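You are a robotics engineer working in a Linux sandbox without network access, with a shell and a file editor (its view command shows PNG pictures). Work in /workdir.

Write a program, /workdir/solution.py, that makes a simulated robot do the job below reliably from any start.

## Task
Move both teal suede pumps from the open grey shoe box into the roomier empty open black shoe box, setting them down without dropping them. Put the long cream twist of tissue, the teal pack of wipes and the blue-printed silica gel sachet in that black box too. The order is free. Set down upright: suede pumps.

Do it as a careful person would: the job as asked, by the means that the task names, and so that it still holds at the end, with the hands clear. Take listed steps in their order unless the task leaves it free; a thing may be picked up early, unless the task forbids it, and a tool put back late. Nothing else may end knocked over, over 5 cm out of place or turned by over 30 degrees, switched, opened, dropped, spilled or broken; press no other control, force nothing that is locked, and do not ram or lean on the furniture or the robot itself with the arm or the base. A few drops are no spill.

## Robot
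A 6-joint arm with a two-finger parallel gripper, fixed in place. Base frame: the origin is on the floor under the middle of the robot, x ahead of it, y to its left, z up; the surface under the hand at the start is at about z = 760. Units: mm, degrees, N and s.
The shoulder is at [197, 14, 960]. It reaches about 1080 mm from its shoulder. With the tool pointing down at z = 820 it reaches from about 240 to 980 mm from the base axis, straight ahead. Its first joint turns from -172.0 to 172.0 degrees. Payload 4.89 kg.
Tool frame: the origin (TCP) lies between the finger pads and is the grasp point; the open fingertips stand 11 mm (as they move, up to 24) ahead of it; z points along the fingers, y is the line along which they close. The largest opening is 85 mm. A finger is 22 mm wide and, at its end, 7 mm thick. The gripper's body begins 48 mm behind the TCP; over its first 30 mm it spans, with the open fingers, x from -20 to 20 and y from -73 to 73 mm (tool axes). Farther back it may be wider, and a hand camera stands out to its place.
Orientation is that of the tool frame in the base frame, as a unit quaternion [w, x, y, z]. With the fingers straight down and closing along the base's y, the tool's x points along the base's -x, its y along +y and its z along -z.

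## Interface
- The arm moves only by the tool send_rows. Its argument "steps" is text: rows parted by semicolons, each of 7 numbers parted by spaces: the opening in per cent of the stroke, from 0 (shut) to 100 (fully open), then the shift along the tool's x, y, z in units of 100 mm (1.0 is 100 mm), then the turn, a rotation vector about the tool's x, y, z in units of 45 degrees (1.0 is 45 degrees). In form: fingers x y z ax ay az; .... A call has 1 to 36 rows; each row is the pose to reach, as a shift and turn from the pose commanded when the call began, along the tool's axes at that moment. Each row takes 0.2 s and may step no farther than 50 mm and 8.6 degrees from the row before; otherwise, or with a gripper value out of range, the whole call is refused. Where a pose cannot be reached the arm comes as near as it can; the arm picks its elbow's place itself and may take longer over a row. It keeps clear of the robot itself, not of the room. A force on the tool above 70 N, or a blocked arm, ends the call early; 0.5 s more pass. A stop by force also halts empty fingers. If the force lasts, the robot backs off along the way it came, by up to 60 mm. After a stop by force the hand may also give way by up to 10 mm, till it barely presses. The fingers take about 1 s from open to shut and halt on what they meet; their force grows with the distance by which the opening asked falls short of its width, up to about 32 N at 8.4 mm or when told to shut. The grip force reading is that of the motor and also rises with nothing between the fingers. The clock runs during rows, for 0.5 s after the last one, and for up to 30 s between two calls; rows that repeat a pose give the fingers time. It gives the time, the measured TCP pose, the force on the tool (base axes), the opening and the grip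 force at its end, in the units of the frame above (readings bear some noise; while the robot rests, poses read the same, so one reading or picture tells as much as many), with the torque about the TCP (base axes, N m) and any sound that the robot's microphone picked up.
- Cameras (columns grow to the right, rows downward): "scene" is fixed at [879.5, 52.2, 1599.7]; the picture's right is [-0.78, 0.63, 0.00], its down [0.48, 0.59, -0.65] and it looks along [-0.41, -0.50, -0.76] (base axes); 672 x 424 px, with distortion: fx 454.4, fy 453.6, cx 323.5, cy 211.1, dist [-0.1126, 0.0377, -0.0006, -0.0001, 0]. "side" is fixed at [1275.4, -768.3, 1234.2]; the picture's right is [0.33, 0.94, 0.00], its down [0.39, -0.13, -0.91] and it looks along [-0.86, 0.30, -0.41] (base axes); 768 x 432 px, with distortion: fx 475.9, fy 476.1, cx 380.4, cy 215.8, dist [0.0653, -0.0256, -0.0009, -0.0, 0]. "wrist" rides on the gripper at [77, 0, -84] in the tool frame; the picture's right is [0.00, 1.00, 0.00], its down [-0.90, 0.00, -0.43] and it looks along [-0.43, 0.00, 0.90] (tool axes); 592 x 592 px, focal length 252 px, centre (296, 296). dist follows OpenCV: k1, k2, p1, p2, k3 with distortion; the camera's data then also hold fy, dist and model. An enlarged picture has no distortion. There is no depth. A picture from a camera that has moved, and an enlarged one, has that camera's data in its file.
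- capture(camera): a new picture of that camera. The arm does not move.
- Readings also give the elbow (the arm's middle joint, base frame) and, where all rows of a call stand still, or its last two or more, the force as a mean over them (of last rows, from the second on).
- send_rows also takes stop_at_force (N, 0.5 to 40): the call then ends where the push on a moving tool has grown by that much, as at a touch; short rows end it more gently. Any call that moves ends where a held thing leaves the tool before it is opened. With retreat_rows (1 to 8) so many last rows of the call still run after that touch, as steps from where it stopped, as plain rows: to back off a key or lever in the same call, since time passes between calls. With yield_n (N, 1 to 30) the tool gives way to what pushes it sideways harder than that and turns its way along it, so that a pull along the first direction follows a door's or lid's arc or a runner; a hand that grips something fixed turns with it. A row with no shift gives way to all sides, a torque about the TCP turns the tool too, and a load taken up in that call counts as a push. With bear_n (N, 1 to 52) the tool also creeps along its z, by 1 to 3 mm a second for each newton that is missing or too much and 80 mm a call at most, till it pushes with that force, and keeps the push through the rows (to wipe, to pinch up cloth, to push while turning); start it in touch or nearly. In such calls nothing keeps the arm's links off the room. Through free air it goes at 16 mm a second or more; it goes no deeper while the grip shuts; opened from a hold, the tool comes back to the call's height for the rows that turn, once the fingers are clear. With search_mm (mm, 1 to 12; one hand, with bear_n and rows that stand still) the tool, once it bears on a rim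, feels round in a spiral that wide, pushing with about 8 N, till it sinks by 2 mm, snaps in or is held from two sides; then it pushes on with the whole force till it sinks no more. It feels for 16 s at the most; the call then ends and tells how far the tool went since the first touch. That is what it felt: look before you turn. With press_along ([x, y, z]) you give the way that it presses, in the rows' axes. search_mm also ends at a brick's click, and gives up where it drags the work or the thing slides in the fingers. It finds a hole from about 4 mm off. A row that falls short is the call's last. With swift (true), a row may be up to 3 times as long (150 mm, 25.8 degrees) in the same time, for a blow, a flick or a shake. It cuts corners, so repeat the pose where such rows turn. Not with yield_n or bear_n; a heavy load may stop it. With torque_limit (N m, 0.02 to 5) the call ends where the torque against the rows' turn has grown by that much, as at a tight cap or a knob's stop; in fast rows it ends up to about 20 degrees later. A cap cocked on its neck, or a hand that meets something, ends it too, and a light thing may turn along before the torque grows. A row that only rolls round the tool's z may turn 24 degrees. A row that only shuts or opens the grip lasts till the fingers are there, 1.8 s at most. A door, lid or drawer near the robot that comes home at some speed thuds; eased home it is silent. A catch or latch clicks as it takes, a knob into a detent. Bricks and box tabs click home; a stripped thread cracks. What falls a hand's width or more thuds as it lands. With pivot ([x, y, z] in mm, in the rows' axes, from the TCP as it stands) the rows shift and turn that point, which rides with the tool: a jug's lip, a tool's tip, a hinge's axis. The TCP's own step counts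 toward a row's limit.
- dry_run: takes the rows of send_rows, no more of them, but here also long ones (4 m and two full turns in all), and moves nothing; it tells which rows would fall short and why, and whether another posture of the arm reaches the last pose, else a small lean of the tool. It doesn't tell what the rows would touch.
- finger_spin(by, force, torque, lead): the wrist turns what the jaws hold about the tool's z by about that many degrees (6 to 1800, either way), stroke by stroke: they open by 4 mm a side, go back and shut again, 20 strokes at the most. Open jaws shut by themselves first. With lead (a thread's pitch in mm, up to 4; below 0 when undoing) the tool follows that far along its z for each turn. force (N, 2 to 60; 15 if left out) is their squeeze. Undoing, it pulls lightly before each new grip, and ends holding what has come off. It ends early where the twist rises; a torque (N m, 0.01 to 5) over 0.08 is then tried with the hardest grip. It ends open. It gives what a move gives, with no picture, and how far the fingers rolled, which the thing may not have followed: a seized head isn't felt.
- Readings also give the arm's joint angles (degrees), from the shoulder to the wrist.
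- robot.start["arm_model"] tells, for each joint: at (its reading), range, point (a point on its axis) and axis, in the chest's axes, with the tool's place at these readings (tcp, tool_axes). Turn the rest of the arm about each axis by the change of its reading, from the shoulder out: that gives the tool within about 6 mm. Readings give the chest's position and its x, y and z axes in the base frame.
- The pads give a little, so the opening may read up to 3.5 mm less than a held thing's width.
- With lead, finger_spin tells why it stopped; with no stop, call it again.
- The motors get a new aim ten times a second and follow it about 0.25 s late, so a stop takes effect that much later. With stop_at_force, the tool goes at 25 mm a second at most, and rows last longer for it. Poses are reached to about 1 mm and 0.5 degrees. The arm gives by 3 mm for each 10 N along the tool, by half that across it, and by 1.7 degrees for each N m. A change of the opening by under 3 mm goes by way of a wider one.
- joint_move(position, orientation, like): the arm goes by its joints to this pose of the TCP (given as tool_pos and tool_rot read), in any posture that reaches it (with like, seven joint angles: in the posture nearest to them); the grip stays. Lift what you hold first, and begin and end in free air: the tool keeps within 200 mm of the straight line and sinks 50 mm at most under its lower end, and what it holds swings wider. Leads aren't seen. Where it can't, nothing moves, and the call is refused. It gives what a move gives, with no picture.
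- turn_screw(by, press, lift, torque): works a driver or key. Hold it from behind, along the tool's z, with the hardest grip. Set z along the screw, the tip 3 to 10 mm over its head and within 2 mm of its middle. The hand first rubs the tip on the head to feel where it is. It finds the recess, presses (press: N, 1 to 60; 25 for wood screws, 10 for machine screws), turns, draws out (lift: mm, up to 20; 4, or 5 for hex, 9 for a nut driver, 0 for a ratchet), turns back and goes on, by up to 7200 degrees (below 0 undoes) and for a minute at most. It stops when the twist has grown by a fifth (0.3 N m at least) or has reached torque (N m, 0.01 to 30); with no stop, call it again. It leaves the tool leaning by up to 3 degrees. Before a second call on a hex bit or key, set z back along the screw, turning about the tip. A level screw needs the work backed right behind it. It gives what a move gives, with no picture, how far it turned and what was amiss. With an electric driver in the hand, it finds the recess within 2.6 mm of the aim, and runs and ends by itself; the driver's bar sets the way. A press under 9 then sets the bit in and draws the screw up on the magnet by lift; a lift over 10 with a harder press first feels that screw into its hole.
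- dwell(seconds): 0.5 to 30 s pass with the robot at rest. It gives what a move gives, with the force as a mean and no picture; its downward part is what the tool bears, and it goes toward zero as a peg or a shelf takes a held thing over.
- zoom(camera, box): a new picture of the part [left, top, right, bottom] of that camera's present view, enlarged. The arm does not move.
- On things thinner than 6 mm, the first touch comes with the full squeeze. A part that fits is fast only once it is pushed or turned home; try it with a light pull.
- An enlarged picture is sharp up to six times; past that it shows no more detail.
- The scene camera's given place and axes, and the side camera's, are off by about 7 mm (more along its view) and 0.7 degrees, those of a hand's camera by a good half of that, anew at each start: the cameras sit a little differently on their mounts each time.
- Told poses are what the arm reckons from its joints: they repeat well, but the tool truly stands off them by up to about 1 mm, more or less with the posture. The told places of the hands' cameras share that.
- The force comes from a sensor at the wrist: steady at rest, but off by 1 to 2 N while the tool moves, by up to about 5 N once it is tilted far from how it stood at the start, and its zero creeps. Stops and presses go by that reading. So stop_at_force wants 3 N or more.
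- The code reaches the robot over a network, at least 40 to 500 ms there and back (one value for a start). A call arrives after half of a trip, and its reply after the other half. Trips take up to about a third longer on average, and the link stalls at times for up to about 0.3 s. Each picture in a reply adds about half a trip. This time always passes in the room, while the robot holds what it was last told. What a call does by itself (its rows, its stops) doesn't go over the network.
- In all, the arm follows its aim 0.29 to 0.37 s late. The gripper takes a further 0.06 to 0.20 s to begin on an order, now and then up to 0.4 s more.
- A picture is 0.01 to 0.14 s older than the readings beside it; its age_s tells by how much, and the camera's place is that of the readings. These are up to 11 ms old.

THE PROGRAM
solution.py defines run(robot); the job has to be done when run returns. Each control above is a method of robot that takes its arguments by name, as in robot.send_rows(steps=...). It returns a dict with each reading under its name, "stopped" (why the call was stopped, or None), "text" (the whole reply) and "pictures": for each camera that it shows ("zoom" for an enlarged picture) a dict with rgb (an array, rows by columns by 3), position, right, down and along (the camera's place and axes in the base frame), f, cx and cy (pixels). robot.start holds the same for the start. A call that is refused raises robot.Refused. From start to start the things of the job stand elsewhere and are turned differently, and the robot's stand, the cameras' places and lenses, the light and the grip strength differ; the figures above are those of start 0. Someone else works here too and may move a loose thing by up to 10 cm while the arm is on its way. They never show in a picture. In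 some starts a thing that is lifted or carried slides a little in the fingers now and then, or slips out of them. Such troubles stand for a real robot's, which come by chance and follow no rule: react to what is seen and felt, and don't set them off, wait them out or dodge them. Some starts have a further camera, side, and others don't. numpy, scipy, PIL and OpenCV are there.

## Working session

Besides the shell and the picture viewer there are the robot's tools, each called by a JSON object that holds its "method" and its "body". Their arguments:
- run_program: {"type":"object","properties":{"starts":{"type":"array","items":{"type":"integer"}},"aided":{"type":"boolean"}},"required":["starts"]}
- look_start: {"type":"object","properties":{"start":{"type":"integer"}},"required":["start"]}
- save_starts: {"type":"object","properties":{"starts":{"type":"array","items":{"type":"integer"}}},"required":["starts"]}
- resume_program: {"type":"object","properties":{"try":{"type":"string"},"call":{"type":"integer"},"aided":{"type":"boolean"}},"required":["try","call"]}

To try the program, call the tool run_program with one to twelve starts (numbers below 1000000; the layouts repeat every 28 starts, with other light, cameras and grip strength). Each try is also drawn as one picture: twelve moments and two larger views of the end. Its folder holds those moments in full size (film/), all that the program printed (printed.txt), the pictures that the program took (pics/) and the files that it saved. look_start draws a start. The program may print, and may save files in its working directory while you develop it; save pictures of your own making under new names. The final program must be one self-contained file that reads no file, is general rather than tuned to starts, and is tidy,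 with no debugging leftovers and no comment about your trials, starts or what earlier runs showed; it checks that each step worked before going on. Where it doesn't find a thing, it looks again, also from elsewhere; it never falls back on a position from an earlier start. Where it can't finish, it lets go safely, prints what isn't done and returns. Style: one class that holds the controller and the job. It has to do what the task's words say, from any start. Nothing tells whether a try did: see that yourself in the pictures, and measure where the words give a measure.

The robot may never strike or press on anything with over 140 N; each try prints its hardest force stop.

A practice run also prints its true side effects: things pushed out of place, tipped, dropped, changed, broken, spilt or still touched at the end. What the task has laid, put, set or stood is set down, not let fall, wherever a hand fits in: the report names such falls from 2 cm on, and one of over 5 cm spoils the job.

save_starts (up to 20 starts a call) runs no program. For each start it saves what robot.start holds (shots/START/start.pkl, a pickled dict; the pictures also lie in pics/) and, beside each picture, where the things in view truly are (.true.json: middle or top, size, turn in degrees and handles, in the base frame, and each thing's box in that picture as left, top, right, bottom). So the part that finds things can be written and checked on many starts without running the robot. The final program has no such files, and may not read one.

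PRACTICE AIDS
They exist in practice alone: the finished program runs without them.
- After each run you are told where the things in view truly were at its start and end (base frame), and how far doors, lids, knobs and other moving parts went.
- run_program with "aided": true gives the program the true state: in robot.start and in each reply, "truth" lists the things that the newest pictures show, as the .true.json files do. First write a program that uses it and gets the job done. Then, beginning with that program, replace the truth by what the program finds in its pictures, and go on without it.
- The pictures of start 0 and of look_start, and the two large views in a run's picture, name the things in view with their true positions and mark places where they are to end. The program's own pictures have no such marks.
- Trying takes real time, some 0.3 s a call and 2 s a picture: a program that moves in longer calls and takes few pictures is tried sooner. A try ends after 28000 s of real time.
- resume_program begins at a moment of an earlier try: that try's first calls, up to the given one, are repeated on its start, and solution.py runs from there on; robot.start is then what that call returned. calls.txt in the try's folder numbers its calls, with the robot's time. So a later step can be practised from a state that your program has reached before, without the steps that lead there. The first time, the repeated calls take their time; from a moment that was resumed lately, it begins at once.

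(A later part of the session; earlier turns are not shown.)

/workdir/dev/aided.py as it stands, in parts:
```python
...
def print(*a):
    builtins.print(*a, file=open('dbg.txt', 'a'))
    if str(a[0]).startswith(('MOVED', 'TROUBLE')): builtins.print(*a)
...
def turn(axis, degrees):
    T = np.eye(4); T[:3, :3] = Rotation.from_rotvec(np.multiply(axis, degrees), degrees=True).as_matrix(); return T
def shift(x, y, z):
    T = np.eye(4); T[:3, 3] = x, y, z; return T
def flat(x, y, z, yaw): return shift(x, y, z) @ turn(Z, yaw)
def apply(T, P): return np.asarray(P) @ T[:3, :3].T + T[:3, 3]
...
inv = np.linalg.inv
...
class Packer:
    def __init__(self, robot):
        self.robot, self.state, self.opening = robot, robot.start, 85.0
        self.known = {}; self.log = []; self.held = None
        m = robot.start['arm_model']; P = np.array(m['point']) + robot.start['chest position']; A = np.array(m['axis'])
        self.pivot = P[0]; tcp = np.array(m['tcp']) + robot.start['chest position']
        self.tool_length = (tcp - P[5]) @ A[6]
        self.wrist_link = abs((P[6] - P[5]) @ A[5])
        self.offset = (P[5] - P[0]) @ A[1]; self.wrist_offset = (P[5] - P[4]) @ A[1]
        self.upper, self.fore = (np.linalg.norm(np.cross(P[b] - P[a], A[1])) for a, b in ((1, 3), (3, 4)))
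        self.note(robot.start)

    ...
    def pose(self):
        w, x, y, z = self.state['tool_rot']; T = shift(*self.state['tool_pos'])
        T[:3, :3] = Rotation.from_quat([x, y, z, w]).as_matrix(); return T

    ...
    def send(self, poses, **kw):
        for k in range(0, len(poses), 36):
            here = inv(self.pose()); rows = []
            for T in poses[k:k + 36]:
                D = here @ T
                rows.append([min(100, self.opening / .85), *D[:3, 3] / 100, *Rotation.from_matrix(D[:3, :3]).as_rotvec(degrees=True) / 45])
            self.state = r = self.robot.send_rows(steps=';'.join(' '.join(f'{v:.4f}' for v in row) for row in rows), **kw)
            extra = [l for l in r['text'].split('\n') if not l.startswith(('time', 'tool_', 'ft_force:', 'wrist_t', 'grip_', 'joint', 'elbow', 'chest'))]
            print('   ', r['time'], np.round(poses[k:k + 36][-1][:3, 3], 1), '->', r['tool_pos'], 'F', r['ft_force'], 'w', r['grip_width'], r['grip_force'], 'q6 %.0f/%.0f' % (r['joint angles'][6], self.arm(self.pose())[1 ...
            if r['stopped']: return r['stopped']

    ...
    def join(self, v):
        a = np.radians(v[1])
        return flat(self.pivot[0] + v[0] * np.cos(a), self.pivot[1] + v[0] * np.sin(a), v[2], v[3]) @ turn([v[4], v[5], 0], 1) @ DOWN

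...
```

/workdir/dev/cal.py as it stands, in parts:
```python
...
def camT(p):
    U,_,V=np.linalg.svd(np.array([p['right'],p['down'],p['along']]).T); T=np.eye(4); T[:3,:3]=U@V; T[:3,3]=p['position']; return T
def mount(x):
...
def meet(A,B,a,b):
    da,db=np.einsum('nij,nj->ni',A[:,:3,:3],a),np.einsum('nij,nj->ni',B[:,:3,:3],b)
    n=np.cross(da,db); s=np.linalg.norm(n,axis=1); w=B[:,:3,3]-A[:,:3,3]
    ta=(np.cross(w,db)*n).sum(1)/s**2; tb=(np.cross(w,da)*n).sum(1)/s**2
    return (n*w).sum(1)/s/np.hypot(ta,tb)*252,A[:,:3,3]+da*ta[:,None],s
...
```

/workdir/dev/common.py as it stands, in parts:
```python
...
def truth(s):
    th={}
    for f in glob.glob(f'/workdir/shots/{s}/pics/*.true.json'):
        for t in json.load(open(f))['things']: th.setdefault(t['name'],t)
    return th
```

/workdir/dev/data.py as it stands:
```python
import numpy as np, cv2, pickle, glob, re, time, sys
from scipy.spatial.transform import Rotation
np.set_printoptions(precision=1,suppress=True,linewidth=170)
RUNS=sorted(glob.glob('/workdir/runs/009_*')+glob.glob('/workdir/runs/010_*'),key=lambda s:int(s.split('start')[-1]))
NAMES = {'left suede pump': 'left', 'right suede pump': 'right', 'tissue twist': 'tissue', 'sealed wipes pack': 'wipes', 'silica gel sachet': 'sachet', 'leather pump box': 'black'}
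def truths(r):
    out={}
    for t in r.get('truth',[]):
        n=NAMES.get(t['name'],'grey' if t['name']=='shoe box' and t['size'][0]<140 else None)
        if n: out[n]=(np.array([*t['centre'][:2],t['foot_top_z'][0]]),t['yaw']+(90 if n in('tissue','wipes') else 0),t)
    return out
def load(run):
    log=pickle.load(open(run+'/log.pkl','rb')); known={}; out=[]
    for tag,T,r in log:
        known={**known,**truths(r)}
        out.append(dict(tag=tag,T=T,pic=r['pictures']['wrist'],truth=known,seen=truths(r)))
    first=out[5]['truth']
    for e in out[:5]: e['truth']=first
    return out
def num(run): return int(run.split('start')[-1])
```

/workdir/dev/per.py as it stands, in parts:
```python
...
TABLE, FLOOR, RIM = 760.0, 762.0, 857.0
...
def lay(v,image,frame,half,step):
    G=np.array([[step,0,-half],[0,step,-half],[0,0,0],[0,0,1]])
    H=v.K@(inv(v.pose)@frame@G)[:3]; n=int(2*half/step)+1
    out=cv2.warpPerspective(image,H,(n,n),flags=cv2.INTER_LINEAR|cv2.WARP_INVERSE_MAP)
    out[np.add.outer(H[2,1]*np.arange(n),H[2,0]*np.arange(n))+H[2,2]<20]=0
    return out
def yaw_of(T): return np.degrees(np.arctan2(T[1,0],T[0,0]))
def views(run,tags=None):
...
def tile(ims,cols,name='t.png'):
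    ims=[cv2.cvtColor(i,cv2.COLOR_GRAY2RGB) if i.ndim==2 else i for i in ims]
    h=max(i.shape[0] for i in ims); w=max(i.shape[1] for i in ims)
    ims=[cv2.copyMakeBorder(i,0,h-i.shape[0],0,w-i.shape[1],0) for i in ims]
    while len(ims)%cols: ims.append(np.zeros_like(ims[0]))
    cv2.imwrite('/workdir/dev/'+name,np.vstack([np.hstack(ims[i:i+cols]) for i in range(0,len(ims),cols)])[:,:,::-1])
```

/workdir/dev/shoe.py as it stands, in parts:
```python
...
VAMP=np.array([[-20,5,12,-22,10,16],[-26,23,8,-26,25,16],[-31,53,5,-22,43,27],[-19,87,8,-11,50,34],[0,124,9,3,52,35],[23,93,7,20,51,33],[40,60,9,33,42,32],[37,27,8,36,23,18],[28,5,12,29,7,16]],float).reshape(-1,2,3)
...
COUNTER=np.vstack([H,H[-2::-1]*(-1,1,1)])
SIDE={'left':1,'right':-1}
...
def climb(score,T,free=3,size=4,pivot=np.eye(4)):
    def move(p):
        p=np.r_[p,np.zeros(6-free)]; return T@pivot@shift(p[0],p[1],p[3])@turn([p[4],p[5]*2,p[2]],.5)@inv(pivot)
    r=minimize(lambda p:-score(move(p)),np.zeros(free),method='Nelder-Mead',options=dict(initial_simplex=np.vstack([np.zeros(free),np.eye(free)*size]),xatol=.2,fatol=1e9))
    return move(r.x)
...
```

View /workdir/dev/t.png

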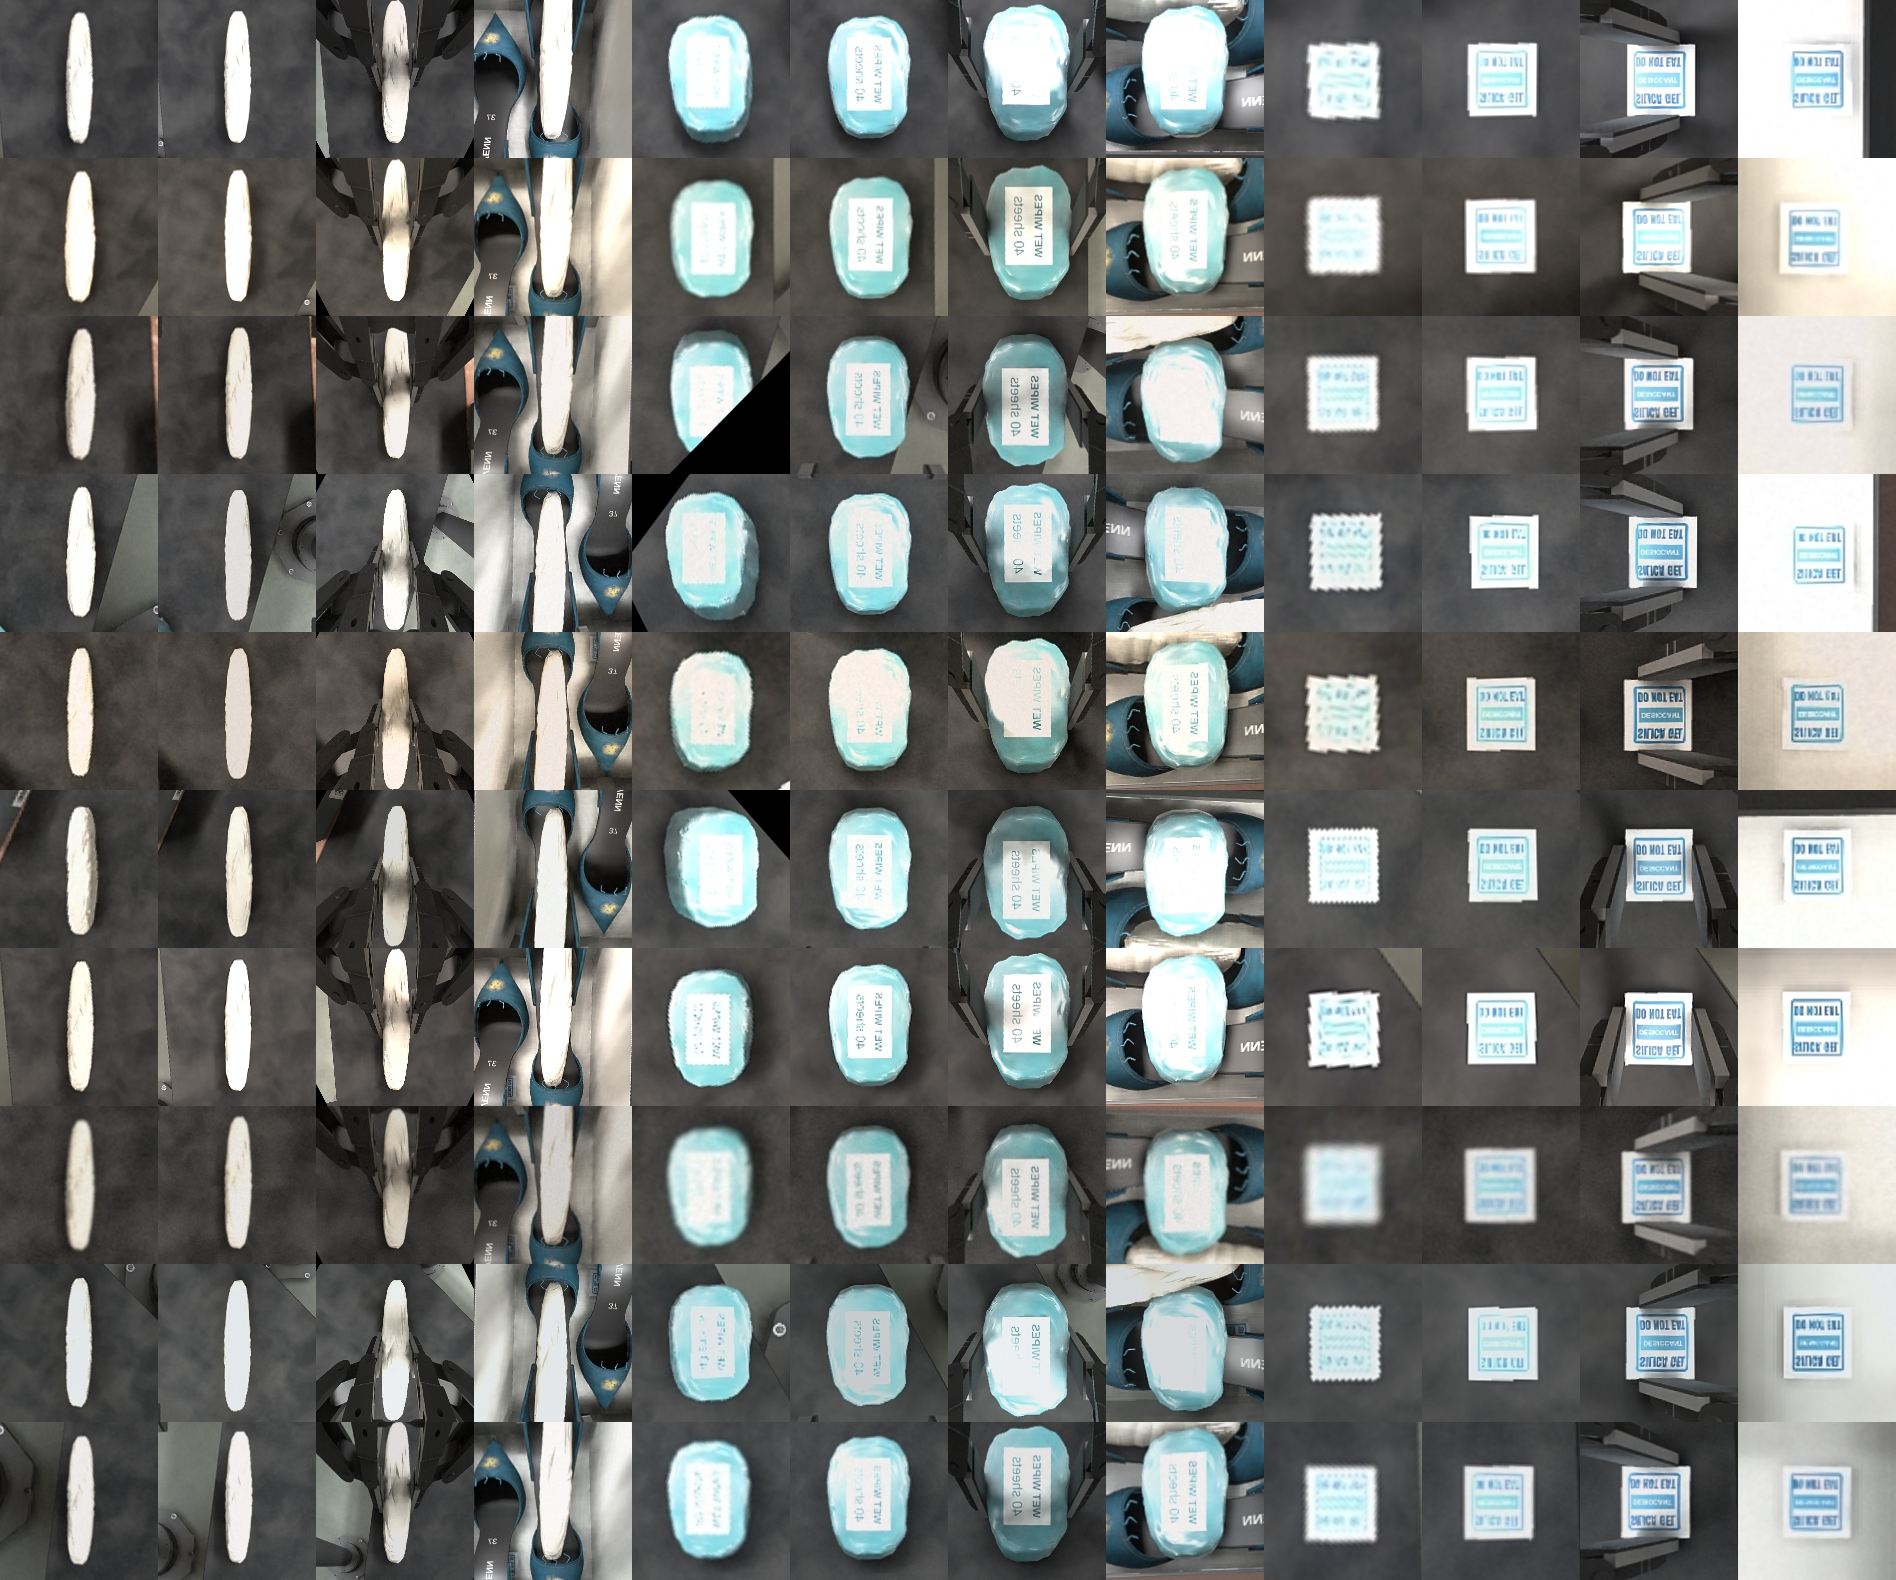

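```bash
cd /workdir/dev && cat > pat.py <<'E'
from per import *
from shoe import VAMP, COUNTER, match, fit, SIDE, climb
from shoefit import shoeT
SIZE = {'tissue': (33, 160, 34), 'wipes': (66, 94, 26), 'sachet': (34, 36, 4),'black':(183,283,97),'grey':(134,281,97)}
def ramp(x,a,b): return np.clip((x-a)/(b-a),0,1)
def colours(v):
    f=cv2.GaussianBlur(v.rgb.astype(np.float32),(0,0),.8)+8
    tint=np.log((f[...,1]+f[...,2])/2/f[...,0]); level=f[...,1]/max(200,np.percentile(f[...,1],99.8))
    tint-=np.median(tint[(level>.2)&(abs(tint)<.2)])
    light=ramp(level,.5,.75)*ramp(tint,-.2,-.12)
    v.maps=dict(light=light,blue=light*ramp(tint,.02,.14),teal=ramp(tint,.08,.48)*(1-light),pink=ramp(-tint,.16,.24)*ramp(level,.25,.35),edge=np.log(f+12))
    v.teal=v.maps['teal']
def fuse(V,kind,frame,half,step):
    total=count=0
    for v in V:
        im=lay(v,v.maps[kind],frame,half,step); ok=cv2.erode(lay(v,v.clear,frame,half,step),np.ones((3,3)))
        if kind=='edge':
            g=(cv2.Sobel(im,-1,1,0)+1j*cv2.Sobel(im,-1,0,1))/(8*step); im=(g*g).sum(2)/((abs(g)**2).sum(2)+.0005)
        else: im=2*im-1
        total=total+im*ok; count=count+ok.astype(np.float32)
    return ndimage.gaussian_filter(total/np.maximum(count,1+(len(V)>2)),1.5/step+.3),count>0
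def pattern(name):
    if name in SIDE:
        return [('teal',22,np.vstack([VAMP[2:7].mean(1),VAMP[2:7,1],VAMP[4,:1]-(0,15,0)])*(SIDE[name],1,1),1),('teal',60,COUNTER[2:9].reshape(-1,3),1),('teal',30,np.array([(x,y,0) for x in(-8,8) for y in range(-90,20,15)]),-1)]
    a,b,h=np.array(SIZE[name])/2
    if name in('black','grey'):
        s=np.linspace(-.94,.94,48)
        return [('edge',2*h,np.array([((a-2)*e,b*t,0) for t in s]),1) for e in(-1,1)]+[('edge',2*h,np.array([(a*t,(b-2)*e,0) for t in s]),-1) for e in(-1,1)]
    P=np.array([(x,y,0) for x in np.arange(-48.75,50,2.5) for y in np.arange(-98.75,100,2.5)]); n=dict(tissue=3,wipes=3,sachet=12)[name]
    within=lambda g:(abs(P[:,0])/(a+g))**n+(abs(P[:,1])/(b+g))**n<1
    ring=within(9)&~within(1); side=abs(P[:,0])/a>abs(P[:,1])/b
    parts=[('light',h,P[within(-1)&(P[:,1]*e>0)],1) for e in(-1,1)]+[('light',h,P[ring&side&(P[:,0]*e>0)],-1) for e in(-1,1)]+[('light',h,P[ring&~side&(P[:,1]*e>0)],-1) for e in(-1,1)]
    return parts
def scan(V,name,frame,half,step=3,count=1):
    parts=pattern(name); maps={k[:2]:fuse(V,k[0],frame@shift(0,0,k[1]),half,step)[0] for k in {p[:2] for p in parts}}
    kernels=[]
    for kind,z,P,sign in parts:
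        ij=np.round(P[:,1::-1]/step).astype(int); r=abs(ij).max(0); K=np.zeros(2*r+1,np.float32); np.add.at(K,tuple((ij+r).T),sign/len(P)); kernels.append(K)
    n=int(2*half/step)+1; out=[]; box=name in('black','grey')
    for yaw in np.arange(0,360 if name in SIDE else 90 if name=='sachet' else 180,1.5 if box else 5 if name in SIDE or name=='tissue' else 10):
        M=cv2.getRotationMatrix2D((half/step,)*2,yaw,1); phase=np.exp(-2j*np.radians(yaw)) if box else 1
        turned={k:cv2.warpAffine(np.real(m*phase).astype(np.float32),M,(n,n)) for k,m in maps.items()}
        S=np.array([cv2.filter2D(turned[p[:2]],-1,K,borderType=cv2.BORDER_CONSTANT) for p,K in zip(parts,kernels)]); S=(S.mean(0)+S.min(0))/2
        for _ in range(count):
            _,s,_,(i,j)=cv2.minMaxLoc(S); out.append((s,frame@turn(Z,yaw)@shift(i*step-half,j*step-half,0))); cv2.circle(S,(i,j),int(40/step),-1,-1)
    out.sort(key=lambda e:-e[0]); keep=[]
    for s,T in out:
        if all(np.linalg.norm(T[:2,3]-U[:2,3])>40 for _,U in keep): keep.append((s,T))
    return keep[:count]
def settle(V,name,T,free=True):
    parts=pattern(name); half=SIZE[name][1]/2+(55 if name in('black','grey') else 30); step=2 if name in('black','grey') else 1
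    kind,z=parts[0][:2]; frame=T@shift(0,0,z); field,seen=fuse(V,kind,frame,half,step)
    at=lambda D,P:(apply(D,P)[:,1::-1].T+half)/step
    parts=[(P[ndimage.map_coordinates(seen,at(np.eye(4),P),order=0)],sign,len(P)) for _,_,P,sign in parts]
    def sums(D):
        phase=np.exp(-2j*np.radians(yaw_of(D))) if kind=='edge' else 1
        return np.array([sign*np.real(ndimage.map_coordinates(field,at(D,P),order=1)*phase).sum() for P,sign,_ in parts])
    D=climb(lambda D:sums(D).sum(),np.eye(4)); n=np.array([len(p[0]) for p in parts]); share=n/[p[2] for p in parts]
    S=(sums(D)/np.maximum(n,1))[share>.2]
    blue=0
    if kind!='edge':
        blue=ndimage.map_coordinates(fuse(V,'blue',frame,half,step)[0],at(D,np.vstack([parts[0][0],parts[1][0]])),order=1).mean()/2+.5
    return (S.mean()+S.min())/2 if len(S) else 0,T@D,share.mean(),blue,S.mean()
if __name__=='__main__':
  res={}
  for run in RUNS:
    V=views(run)
    for v in V: colours(v)
    t=time.time(); line=f'{num(run)}'
    for name in ('black','grey','tissue','wipes','sachet'):
        c=scan(V[:6],name,shift(560,-440,TABLE),570,count=3); p,yaw,_=V[0].truth[name]; m=90 if name=='sachet' else 180
        line+=f' | {name}'
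        for k,(s,T) in enumerate(c[:2]):
            sc,U,share,blue,_=settle(V[:6],name,T)
            line+=f' {s:.2f}/{sc:.2f}'+(f' b{blue:.2f}' if name not in('black','grey') else '')+(f' [{np.linalg.norm(U[:2,3]-p[:2]):.1f} {(yaw_of(U)-yaw+m/2)%m-m/2:.0f}]' if k==0 else '')
    print(line,'%.1fs'%(time.time()-t),flush=True)
    for v in V:
        for name in ('tissue','wipes','sachet'):
            if v.name==name and v.tag in('over','shut','up','arrived','left') or v.tag=='end':
                p,yaw,tr=v.truth[name]; T=flat(p[0],p[1],tr['centre'][2]-SIZE[name][2]/2,yaw); sc,U,share,blue,mean=settle([v],name,T@flat(2,-2,0,2)); d=inv(T)@U
                res.setdefault((name,v.tag),[]).append([sc,mean,share,blue,*d[:2,3],yaw_of(d)])
  np.set_printoptions(precision=2)
  for k,v in sorted(res.items()):
    v=np.array(v); print(k,'min',v[:,:4].min(0),'max blue %.2f'%v[:,3].max(),'err',abs(v[:,4:]).max(0))
E
python pat.py
```

```text
1 | black 0.63/0.72 [0.7 0] 0.37/0.38 | grey 0.66/0.72 [0.8 -0] 0.45/0.47 | tissue 0.57/0.55 b0.00 [2.1 -0] 0.38/0.39 b0.00 | wipes 0.75/0.84 b0.58 [2.3 -3] 0.40/0.38 b0.00 | sachet 0.69/0.84 b0.59 [0.5 -0] 0.34/0.25 b0.00 11.5s
2 | black 0.62/0.68 [2.3 -0] 0.35/0.38 | grey 0.54/0.56 [2.9 1] 0.46/0.48 | tissue 0.70/0.73 b0.03 [3.8 0] 0.34/0.36 b0.05 | wipes 0.73/0.83 b0.72 [2.0 -1] 0.42/0.39 b0.08 | sachet 0.69/0.85 b0.81 [1.1 -0] 0.24/-0.21 b0.10 11.1s
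3 | black 0.57/0.66 [1.8 -1] 0.32/0.34 | grey 0.61/0.68 [2.8 0] 0.28/0.28 | tissue 0.65/0.73 b0.41 [2.3 1] 0.32/0.17 b0.14 | wipes 0.51/0.49 b0.83 [2.9 2] 0.44/0.42 b0.20 | sachet 0.65/0.83 b0.86 [1.3 -0] 0.28/0.08 b0.00 10.7s
7 | black 0.59/0.66 [1.6 -1] 0.40/0.43 | grey 0.61/0.67 [1.4 0] 0.33/0.35 | tissue 0.67/0.74 b0.00 [4.3 1] 0.30/0.07 b0.01 | wipes 0.76/0.85 b0.68 [3.0 -3] 0.42/0.30 b0.01 | sachet 0.71/0.85 b0.63 [1.3 0] 0.42/0.46 b0.00 10.8s
9 | black 0.64/0.72 [0.5 0] 0.39/0.41 | grey 0.64/0.67 [2.3 0] 0.38/0.38 | tissue 0.65/0.67 b0.01 [2.7 1] 0.31/-0.11 b0.02 | wipes 0.72/0.79 b0.64 [1.7 -1] 0.37/0.38 b0.03 | sachet 0.64/0.78 b0.78 [0.5 -0] 0.23/0.06 b0.00 10.5s
12 | black 0.58/0.64 [1.5 -1] 0.32/0.35 | grey 0.52/0.55 [0.8 0] 0.32/0.35 | tissue 0.56/0.71 b0.27 [2.1 1] 0.35/0.24 b0.12 | wipes 0.66/0.77 b0.80 [1.2 -2] 0.36/0.37 b0.16 | sachet 0.58/0.68 b0.81 [1.0 -0] 0.21/0.04 b0.15 10.2s
14 | black 0.59/0.67 [1.8 0] 0.33/0.33 | grey 0.59/0.66 [1.8 0] 0.34/0.35 | tissue 0.63/0.80 b0.00 [1.6 0] 0.28/0.27 b0.29 | wipes 0.77/0.84 b0.56 [3.3 -2] 0.37/0.39 b0.00 | sachet 0.60/0.72 b0.52 [1.6 -0] 0.21/0.05 b0.00 11.2s
26 | black 0.60/0.66 [2.1 0] 0.35/0.35 | grey 0.53/0.58 [0.8 0] 0.32/0.35 | tissue 0.63/0.69 b0.00 [5.3 0] 0.28/0.26 b0.40 | wipes 0.73/0.80 b0.68 [2.3 -2] 0.37/0.38 b0.02 | sachet 0.67/0.79 b0.80 [1.3 0] 0.38/0.34 b0.00 11.8s
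100 | black 0.64/0.72 [1.9 -0] 0.37/0.39 | grey 0.62/0.67 [1.1 0] 0.30/0.29 | tissue 0.51/0.66 b0.11 [3.5 1] 0.37/0.30 b0.01 | wipes 0.74/0.82 b0.74 [3.2 -3] 0.44/0.32 b0.00 | sachet 0.72/0.85 b0.86 [1.1 -1] 0.22/0.02 b0.07 11.8s
101 | black 0.64/0.71 [1.1 -0] 0.35/0.36 | grey 0.59/0.62 [1.8 0] 0.34/0.36 | tissue 0.55/0.67 b0.00 [6.2 1] 0.30/0.16 b0.02 | wipes 0.68/0.79 b0.57 [3.3 -3] 0.43/0.39 b0.03 | sachet 0.64/0.79 b0.41 [1.6 0] 0.44/0.38 b0.00 9.3s
102 | black 0.69/0.77 [2.5 -1] 0.35/0.35 | grey 0.56/0.60 [3.4 0] 0.45/0.46 | tissue 0.63/0.66 b0.01 [3.2 0] 0.36/0.42 b0.02 | wipes 0.70/0.73 b0.66 [5.2 -1] 0.41/0.42 b0.02 | sachet 0.68/0.87 b0.75 [1.8 -0] 0.30/0.31 b0.00 10.8s
103 | black 0.58/0.64 [1.0 0] 0.37/0.40 | grey 0.63/0.64 [1.9 1] 0.27/0.25 | tissue 0.49/0.53 b0.00 [2.6 0] 0.30/-0.16 b0.00 | wipes 0.63/0.66 b0.60 [1.7 -1] 0.40/0.41 b0.00 | sachet 0.68/0.79 b0.56 [1.0 -0] 0.16/0.15 b0.00 9.6s
104 | black 0.59/0.66 [0.3 -0] 0.36/0.36 | grey 0.64/0.67 [0.3 0] 0.32/0.34 | tissue 0.65/0.68 b0.15 [1.5 0] 0.35/0.26 b0.04 | wipes 0.71/0.77 b0.75 [2.0 0] 0.40/0.41 b0.08 | sachet 0.74/0.87 b0.83 [0.8 -1] 0.20/0.01 b0.10 12.4s
105 | black 0.53/0.61 [1.6 -1] 0.33/0.36 | grey 0.61/0.65 [1.0 0] 0.29/0.27 | tissue 0.64/0.66 b0.00 [1.8 0] 0.30/0.18 b0.00 | wipes 0.69/0.79 b0.54 [2.3 -2] 0.43/0.35 b0.00 | sachet 0.61/0.75 b0.22 [2.0 0] 0.22/-0.23 b0.00 10.4s
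106 | black 0.57/0.63 [0.5 1] 0.28/0.30 | grey 0.61/0.63 [1.2 0] 0.28/0.30 | tissue 0.70/0.69 b0.01 [2.3 1] 0.32/0.13 b0.00 | wipes 0.78/0.84 b0.70 [2.9 -3] 0.45/0.45 b0.01 | sachet 0.63/0.76 b0.83 [1.0 0] 0.33/0.33 b0.00 8.6s
107 | black 0.62/0.67 [1.4 -1] 0.37/0.39 | grey 0.54/0.59 [0.9 0] 0.30/0.31 | tissue 0.53/0.56 b0.09 [0.5 0] 0.32/-0.07 b0.01 | wipes 0.78/0.84 b0.66 [4.6 -2] 0.41/0.37 b0.04 | sachet 0.71/0.86 b0.78 [1.6 -0] 0.23/0.07 b0.01 8.4s
109 | black 0.56/0.66 [0.8 -0] 0.37/0.38 | grey 0.62/0.70 [1.0 0] 0.29/0.27 | tissue 0.52/0.57 b0.00 [1.0 2] 0.30/0.30 b0.00 | wipes 0.66/0.74 b0.68 [4.2 -1] 0.40/0.40 b0.00 | sachet 0.67/0.84 b0.67 [0.8 -0] 0.21/0.09 b0.00 8.8s
111 | black 0.66/0.70 [1.7 -0] 0.32/0.34 | grey 0.61/0.63 [1.3 0] 0.27/0.28 | tissue 0.58/0.66 b0.00 [2.7 1] 0.35/0.24 b0.00 | wipes 0.73/0.81 b0.58 [1.7 -3] 0.36/0.37 b0.00 | sachet 0.67/0.79 b0.47 [2.3 -0] 0.23/0.24 b0.00 8.8s
120 | black 0.57/0.63 [1.3 -0] 0.32/0.34 | grey 0.62/0.67 [2.3 0] 0.25/0.26 | tissue 0.69/0.82 b0.00 [2.3 1] 0.32/0.20 b0.01 | wipes 0.71/0.82 b0.60 [3.1 -2] 0.38/0.13 b0.02 | sachet 0.59/0.66 b0.68 [2.3 3] 0.22/0.24 b0.00 8.2s
122 | black 0.57/0.65 [0.6 -1] 0.29/0.31 | grey 0.63/0.69 [1.7 0] 0.27/0.23 | tissue 0.48/0.52 b0.00 [2.5 2] 0.30/0.21 b0.00 | wipes 0.73/0.84 b0.65 [1.4 -2] 0.41/0.38 b0.00 | sachet 0.66/0.76 b0.73 [1.1 -0] 0.25/0.28 b0.00 8.8s
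('sachet', 'arrived') min [-0.4   0.17  0.53  0.  ] max blue 0.69 err [38.66 32.71 92.03]
('sachet', 'end') min [-0.22  0.26  1.    0.  ] max blue 0.68 err [29.17 32.84 32.33]
('sachet', 'left') min [-0.67 -0.33  1.    0.  ] max blue 0.82 err [35.62 33.11 12.36]
('sachet', 'over') min [0.84 0.89 1.   0.17] max blue 0.90 err [1.75 2.19 2.4 ]
('sachet', 'shut') min [0.2  0.52 0.55 0.26] max blue 0.85 err [2.63 3.86 2.49]
('sachet', 'up') min [-0.14  0.47  0.52  0.52] max blue 0.79 err [1.87 3.45 8.65]
('tissue', 'arrived') min [-0.46  0.04  0.53  0.02] max blue 0.17 err [4.2  6.08 9.06]
('tissue', 'end') min [0.24 0.55 1.   0.  ] max blue 0.38 err [ 2.69 13.25  4.02]
('tissue', 'left') min [-0.24  0.39  0.94  0.  ] max blue 0.52 err [1.74 6.93 3.3 ]
('tissue', 'over') min [0.72 0.84 1.   0.  ] max blue 0.46 err [1.97 5.81 1.1 ]
('tissue', 'shut') min [0.25 0.7  0.5  0.01] max blue 0.30 err [3.92 2.03 3.3 ]
('tissue', 'up') min [0.2  0.67 0.5  0.01] max blue 0.26 err [3.59 2.19 4.09]
('wipes', 'arrived') min [-0.24  0.36  0.56  0.32] max blue 0.81 err [3.12 6.32 9.63]
('wipes', 'end') min [0.11 0.66 1.   0.31] max blue 0.71 err [5.03 2.97 4.26]
('wipes', 'left') min [-0.12  0.55  1.    0.28] max blue 0.82 err [2.21 6.28 3.32]
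('wipes', 'over') min [0.7  0.84 1.   0.35] max blue 0.84 err [2.06 6.63 2.44]
('wipes', 'shut') min [0.1  0.37 0.57 0.21] max blue 0.58 err [10.96 25.   53.06]
('wipes', 'up') min [-0.02  0.39  0.57  0.19] max blue 0.66 err [ 4.09 21.59 12.81]
```

```bash
cd /workdir/dev && ls *.py | tr '\n' ' ' && cat > bay0.py <<'E'
from pat import *
ims=[]
for run in RUNS[::2]:
    V=views(run,('start','s0','s1','s2','s3','s4'))
    for v in V: colours(v)
    F=shift(620,-480,TABLE); best=0; rgb=0;n=0
    for v in V:
        ok=lay(v,v.clear,F,540,3); best=np.maximum(best,lay(v,v.maps['pink'],F,540,3)*ok); rgb=rgb+lay(v,v.rgb,F,540,3)*ok[...,None].astype(float); n=n+ok.astype(float)
    ims+=[(rgb/np.maximum(n,1)[...,None]).astype(np.uint8)[::-1],(best*255).astype(np.uint8)[::-1]]
tile(ims[:20],5)
E
python bay0.py
```

```text
aided.py armov.py ba.py base.py box.py box2.py cal.py camvar.py common.py data.py dist.py ex1.py ex2.py ex3.py gr.py logtile.py mont.py ov.py pat.py per.py plantest.py shoe.py shoefit.py small0.py summ.py teal.py tile.py tri.py 
```

View /workdir/dev/t.png

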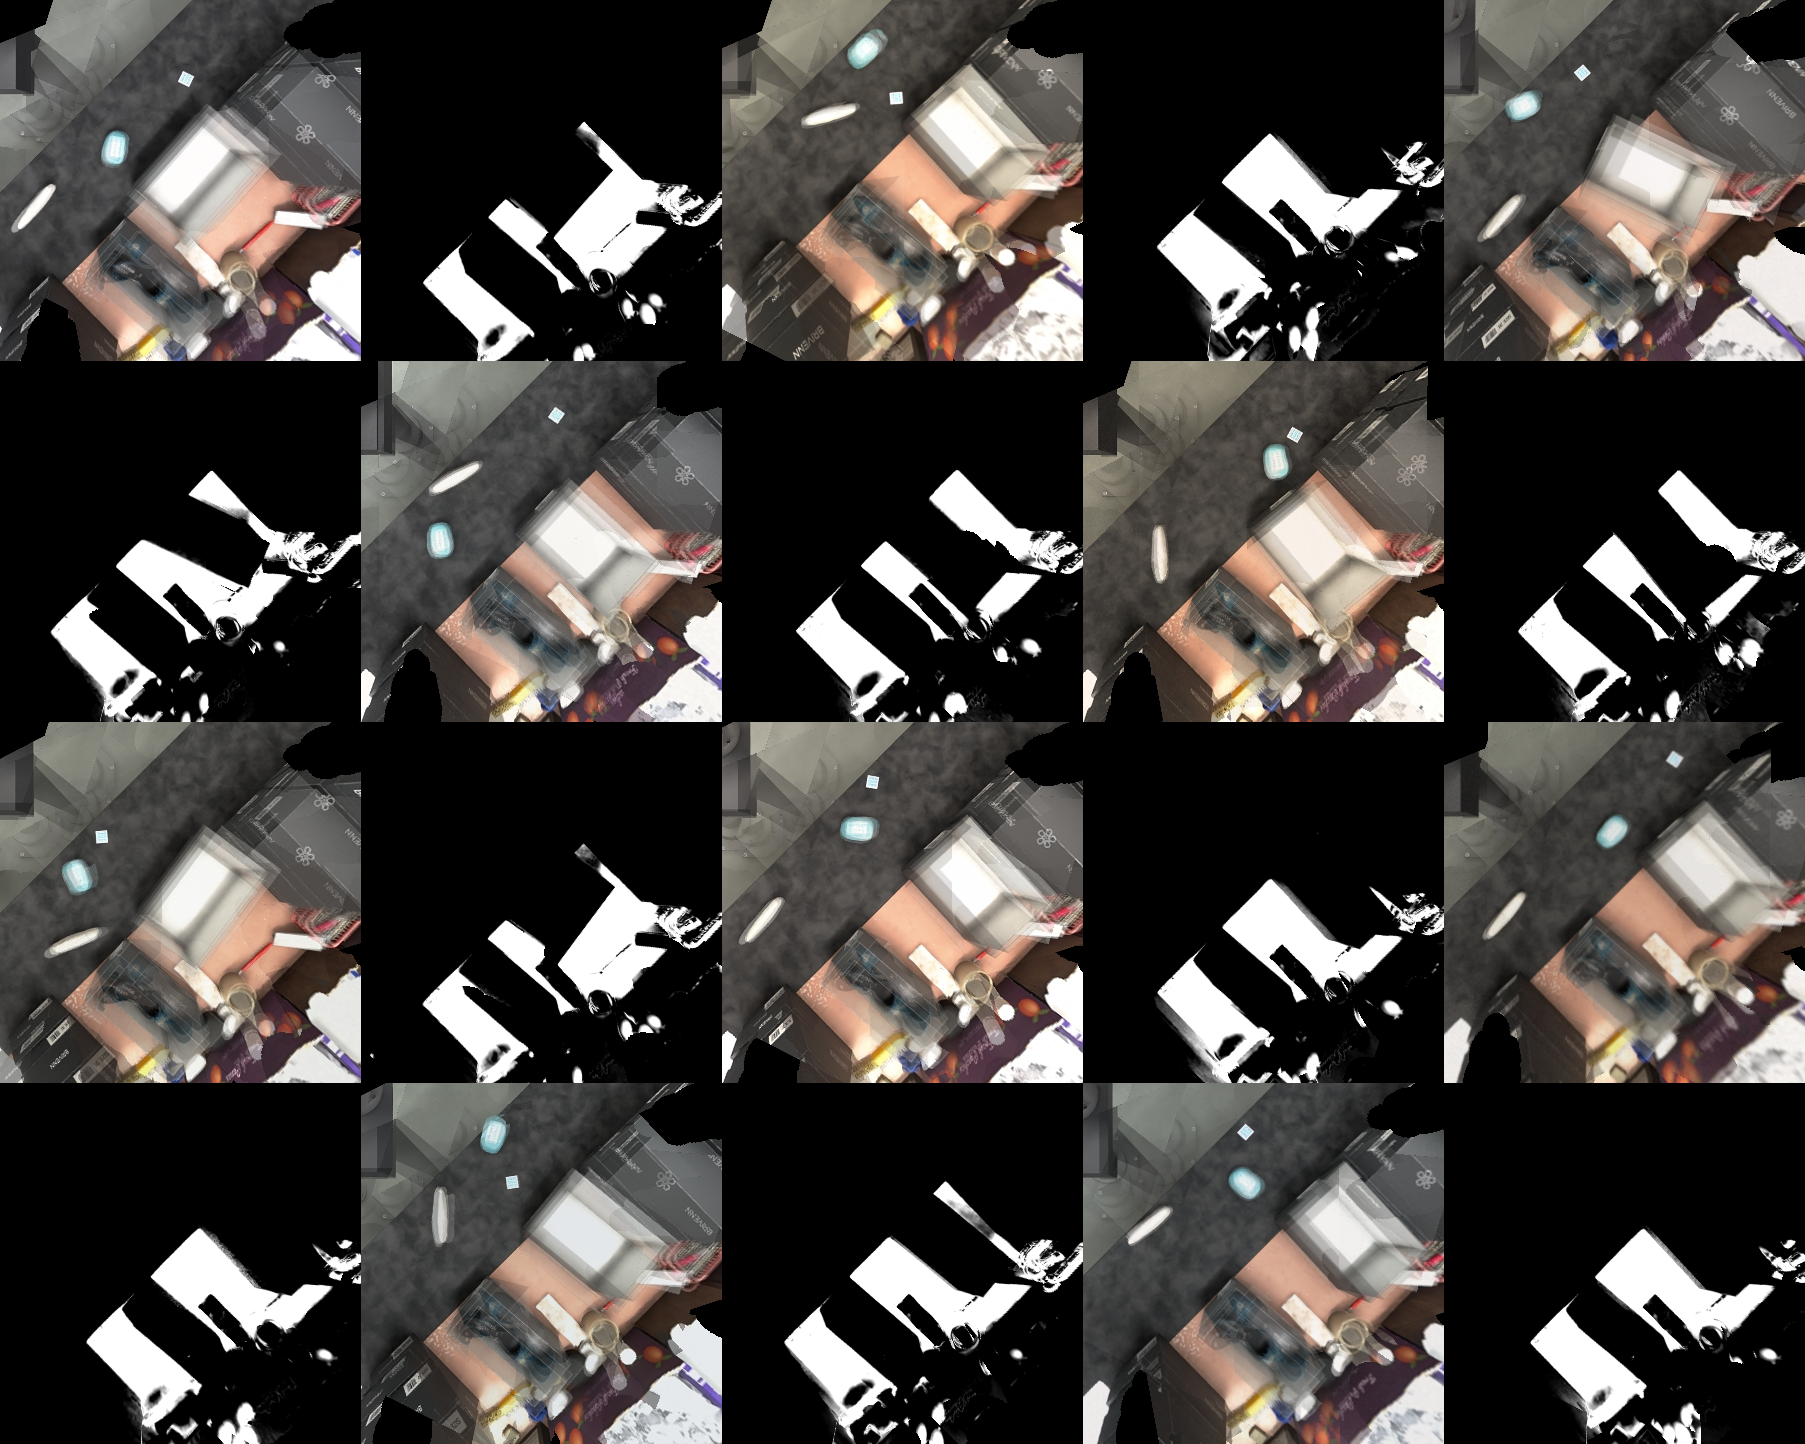

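```bash
cd /workdir/dev && cat > core.py <<'E'
"""Pack two suede pumps, a tissue twist, a pack of wipes and a silica gel sachet into the black shoe box.

Poses are 4 x 4 matrices in the base frame (mm, degrees). A thing's own frame has its origin under
its middle, y along its length (toward a pump's toe) and z up. All seeing is done with the wrist camera.
"""
import itertools
from types import SimpleNamespace

import cv2
import numpy as np
from numpy.linalg import inv, norm
from scipy import ndimage
from scipy.optimize import least_squares, minimize
from scipy.spatial.transform import Rotation

X, Y, Z = np.eye(3)
BENCH, FLOOR, RIM = 760.0, 762.0, 857.0    # heights of the bench top and of a box's floor and rim
CLUTTER, STACKS = 900.0, 1130.0            # heights allowed for what stands behind and beside the boxes
OPEN = 85.0

# The sachet lies under an arch, the left pump overlaps the right one in the grey box,
# and the tissue and the wipes rest on the pumps.
ORDER = ('sachet', 'left', 'right', 'tissue', 'wipes')
BOXES = ('black', 'grey')
PUMPS = {'left': 1, 'right': -1}
TITLE = {'black': 'black box', 'grey': 'grey box', 'left': 'left pump', 'right': 'right pump',
         'tissue': 'tissue twist', 'wipes': 'pack of wipes', 'sachet': 'silica gel sachet'}
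SIZE = {'black': (183, 283, 97), 'grey': (134, 281, 97), 'left': (76, 251, 81), 'right': (76, 251, 81),
        'tissue': (33, 160, 34), 'wipes': (66, 94, 26), 'sachet': (34, 36, 4)}
GRIPPED = {'left': 7, 'right': 7, 'tissue': 32, 'wipes': 65, 'sachet': 35}

# The teal parts of the left pump, as pairs of points on the sole's edge and on the top line.
VAMP = np.array([[-20, 5, 12, -22, 10, 16], [-26, 23, 8, -26, 25, 16], [-31, 53, 5, -22, 43, 27],
                 [-19, 87, 8, -11, 50, 34], [0, 124, 9, 3, 52, 35], [23, 93, 7, 20, 51, 33],
                 [40, 60, 9, 33, 42, 32], [37, 27, 8, 36, 23, 18], [28, 5, 12, 29, 7, 16]], float).reshape(-1, 2, 3)
COUNTER = np.array([[22, -49, 33, 24, -53, 34], [25, -72, 41, 26, -71, 52], [28, -90, 40, 28, -92, 64],
                    [23, -108, 45, 24, -107, 75], [14, -119, 45, 15, -118, 77], [0, -123, 46, 0, -120, 82]],
                   float).reshape(-1, 2, 3)
COUNTER = np.vstack([COUNTER, COUNTER[-2::-1] * (-1, 1, 1)])

# Rounds of looking over the bench: reach, bearing, height, yaw and forward pitch of the hand.
TOURS = (((560, -62, 1160, -62, 0), (600, -18, 1160, -18, 0), (600, -35, 1100, 45, 0),
          (560, -42, 1100, -130, 0), (720, -42, 1130, -42, 15)),
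         ((640, -70, 1170, -110, 0), (700, -52, 1170, -52, 5), (540, -40, 1170, -40, 0),
          (700, -28, 1170, 10, 5), (660, -5, 1170, 35, 0)))


def turn(axis, degrees):
    T = np.eye(4)
    T[:3, :3] = Rotation.from_rotvec(np.multiply(axis, degrees), degrees=True).as_matrix()
    return T


def shift(x, y, z):
    T = np.eye(4)
    T[:3, 3] = x, y, z
    return T


def flat(x, y, z, yaw):
    return shift(x, y, z) @ turn(Z, yaw)


def apply(T, points):
    return np.asarray(points) @ T[:3, :3].T + T[:3, 3]


def yaw_of(T):
    return np.degrees(np.arctan2(T[1, 0], T[0, 0]))


def tilt_of(T):
    return np.degrees(np.arccos(np.clip(T[2, 2], -1, 1)))


def ramp(values, zero, one):
    return np.clip((values - zero) / (one - zero), 0, 1)


DOWN = turn(Y, 180)


class Trouble(Exception):
    """A step did not work out."""


class Packer:
    def __init__(self, robot):
        self.robot, self.reading, self.opening = robot, robot.start, OPEN
        self.at = {}               # where each box and thing was last seen or put
        self.packed = set()        # things seen lying in the black box
        self.held = self.hold = None   # the thing in the fingers, and its pose in the tool frame
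        self.mount = np.eye(4)     # correction of the wrist camera's told pose
        self.bay = None            # the free stretch of bench between the stacks
        model, chest = robot.start['arm_model'], np.array(robot.start['chest position'])
        P, A = np.array(model['point']) + chest, np.array(model['axis'])
        self.links = SimpleNamespace(
            pivot=P[0], tool=(model['tcp'] + chest - P[5]) @ A[6], wrist=abs((P[6] - P[5]) @ A[5]),
            side=(P[5] - P[0]) @ A[1], wrist_side=(P[5] - P[4]) @ A[1],
            upper=norm(np.cross(P[3] - P[1], A[1])), fore=norm(np.cross(P[4] - P[3], A[1])))

    # ---------------------------------------------------------------- the job

    def run(self):
        faults = {}
        try:
            self.survey()
            for name in ORDER:
                faults[name] = self.pack(name)
            self.inspect(faults)
        except (Trouble, self.robot.Refused) as trouble:
            self.let_go()
            faults.update({name: str(trouble) for name in ORDER if name not in self.packed})
        for name, fault in faults.items():
            if fault:
                print(f'Not done: {TITLE[name]} ({fault}).')
        if not any(faults.values()):
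            print('Done: all five things lie in the black box and the pumps stand upright.')

    def survey(self):
        views = self.tour(TOURS[0])
        self.calibrate([self.view(self.robot.start['pictures']['wrist'], self.robot.start)] + views)
        for again in (False, True):
            if again:
                views = self.tour(TOURS[1])
            self.bay = self.bay or self.chart(views)
            for name in BOXES:
                if name not in self.at:
                    self.spot(name, views)
            if self.bay and all(name in self.at for name in BOXES):
                break
        else:
            raise Trouble('the two open boxes were not found')
        for name in ORDER:
            if name not in PUMPS:
                self.spot(name, views)

    def pack(self, name):
        """Bring one thing into the black box. Returns None, or what went wrong last."""
        fault = 'it does not stay in the box'
        for tries_left in range(6, -1, -1):
            try:
                self.find(name)
                if self.is_home(name):
                    self.packed.add(name)
                    return None
                if tries_left and self.pick(name):
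                    self.place(name)
            except (Trouble, self.robot.Refused) as trouble:
                fault = str(trouble)
                self.let_go()
                if name not in self.at:
                    break
        return fault

    def inspect(self, faults):
        """A last look into the box; a thing that is no longer in place is packed again."""
        views = [self.look_at('black')]
        self.spot('black', views, near=self.at['black'])
        for name in ORDER[1:]:
            if name in self.packed and not (self.confirm(name, views) and self.is_home(name)):
                self.packed.discard(name)
                faults[name] = self.pack(name)

    def is_home(self, name):
        T = self.at[name]
        return self.within('black', T) and (name not in PUMPS or tilt_of(T) < 10)

    def within(self, box, T):
        return box in self.at and np.all(abs((inv(self.at[box]) @ T)[:2, 3]) < np.array(SIZE[box][:2]) / 2)

    def pick(self, name):
        """Grip and lift a thing. Returns False if it had to be drawn into the open first."""
        T, grasp = self.at[name], self.choose_grasp(name)
        if grasp is None:
            self.drag(name)
            return False
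        target = T @ grasp.pose
        self.travel(self.hover(target, T[2, 3]))
        self.grip(grasp.opening)
        if self.line(shift(0, 0, 45) @ target, 5, stop_at_force=6):
            raise Trouble('something stands in the way of the hand')
        if not self.confirm(name, [self.look()], slack=8):
            raise Trouble('it was moved')
        self.at[name] = T
        if self.line(shift(0, 0, 3 if name == 'sachet' else 0) @ target, 5, stop_at_force=5):
            if self.pose()[2, 3] > target[2, 3] + 6:
                raise Trouble('the fingers met something on the way down')
        if name == 'sachet':
            self.line(shift(0, 0, -9) @ target, 1, stop_at_force=3)
            growth = self.tip(GRIPPED[name]) - self.tip(grasp.opening)
            self.line(shift(0, 0, growth + 0.5) @ self.pose(), 5)
        self.grip(0)
        if not self.grips(name):
            self.grip(grasp.opening)
            raise Trouble('the fingers did not close on it')
        self.held, self.hold, self.origin = name, inv(grasp.pose), self.pose()
        if self.line(self.hover(target, T[2, 3]), 12):
            raise Trouble('it caught on something while being lifted')
        return True

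    def place(self, name):
        self.feel_hold(self.look() if name in PUMPS else None)
        for _ in range(4):
            rating, goal = self.choose_goal(name, self.hold)
            if rating < -3:
                raise Trouble('the hand cannot reach its place in the box')
            self.travel(self.hover(goal @ inv(self.hold), goal[2, 3]))
            view = self.look()
            if not self.confirm('black', [view], slack=9):
                self.find('black')
                continue
            if self.feel_hold(view):
                continue
            target = goal @ inv(self.hold)
            early = self.lower(target, FLOOR - goal[2, 3])
            if early < (8 if name in PUMPS else 15):
                if name == 'left' and goal[:3, 1] @ self.at['black'][:3, 1] < 0:
                    self.at['black'] = self.at['black'] @ turn(Z, 180)
                self.release(shift(0, 0, 0 if name in PUMPS else early) @ goal)
                return
            self.rise()
            self.find('black')
        raise Trouble('it does not go down into the box')

    def lower(self, target, depth=0):
        """Lower what is held till it rests on something. Returns how far above the target that was."""
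        if not self.line(shift(0, 0, 16) @ target, 5, stop_at_force=6):
            if not self.line(shift(0, 0, depth - 15) @ target, 1.5, stop_at_force=6 if self.held in PUMPS else 3):
                raise Trouble('nothing was felt under it')
        return self.pose()[2, 3] - target[2, 3]

    def release(self, place):
        name, self.held = self.held, None
        self.at[name] = place
        self.grip(min(OPEN, self.reading['grip_width'] + (16 if name in PUMPS else 10)))
        self.rise()

    def let_go(self):
        """End up with empty fingers above the boxes; what is held goes back to where it was taken from."""
        try:
            if self.held:
                self.rise()
                self.travel(self.hover(self.origin, self.at[self.held][2, 3]))
        except (Trouble, self.robot.Refused):
            pass
        try:
            if self.held:
                here = self.pose()
                self.lower(shift(0, 0, BENCH - (here @ self.hold)[2, 3]) @ here)
        except (Trouble, self.robot.Refused):
            pass
        try:
            if self.held:
                self.release(self.pose() @ self.hold)
            self.rise()
        except (Trouble, self.robot.Refused):
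            pass

    def drag(self, name):
        """Draw a small thing away from a wall with the shut fingertips, so that the open hand fits round it."""
        if name in PUMPS:
            raise Trouble('there is no room for the hand at its heel')
        top = self.at[name][:3, 3] + (0, 0, SIZE[name][2])
        blocks, depth = self.obstacles(skip=[name]), lambda p: apply(inv(self.bay.frame), p)[1]
        ways = [apply(turn(Z, a), 55 * X) for a in range(0, 360, 20)]
        way = max((w for w in ways if depth(top + w) > min(depth(top), -200)),
                  key=lambda w: self.gap(np.array([[*top + w * s, 0] for s in (0.5, 1)]), blocks).sum())
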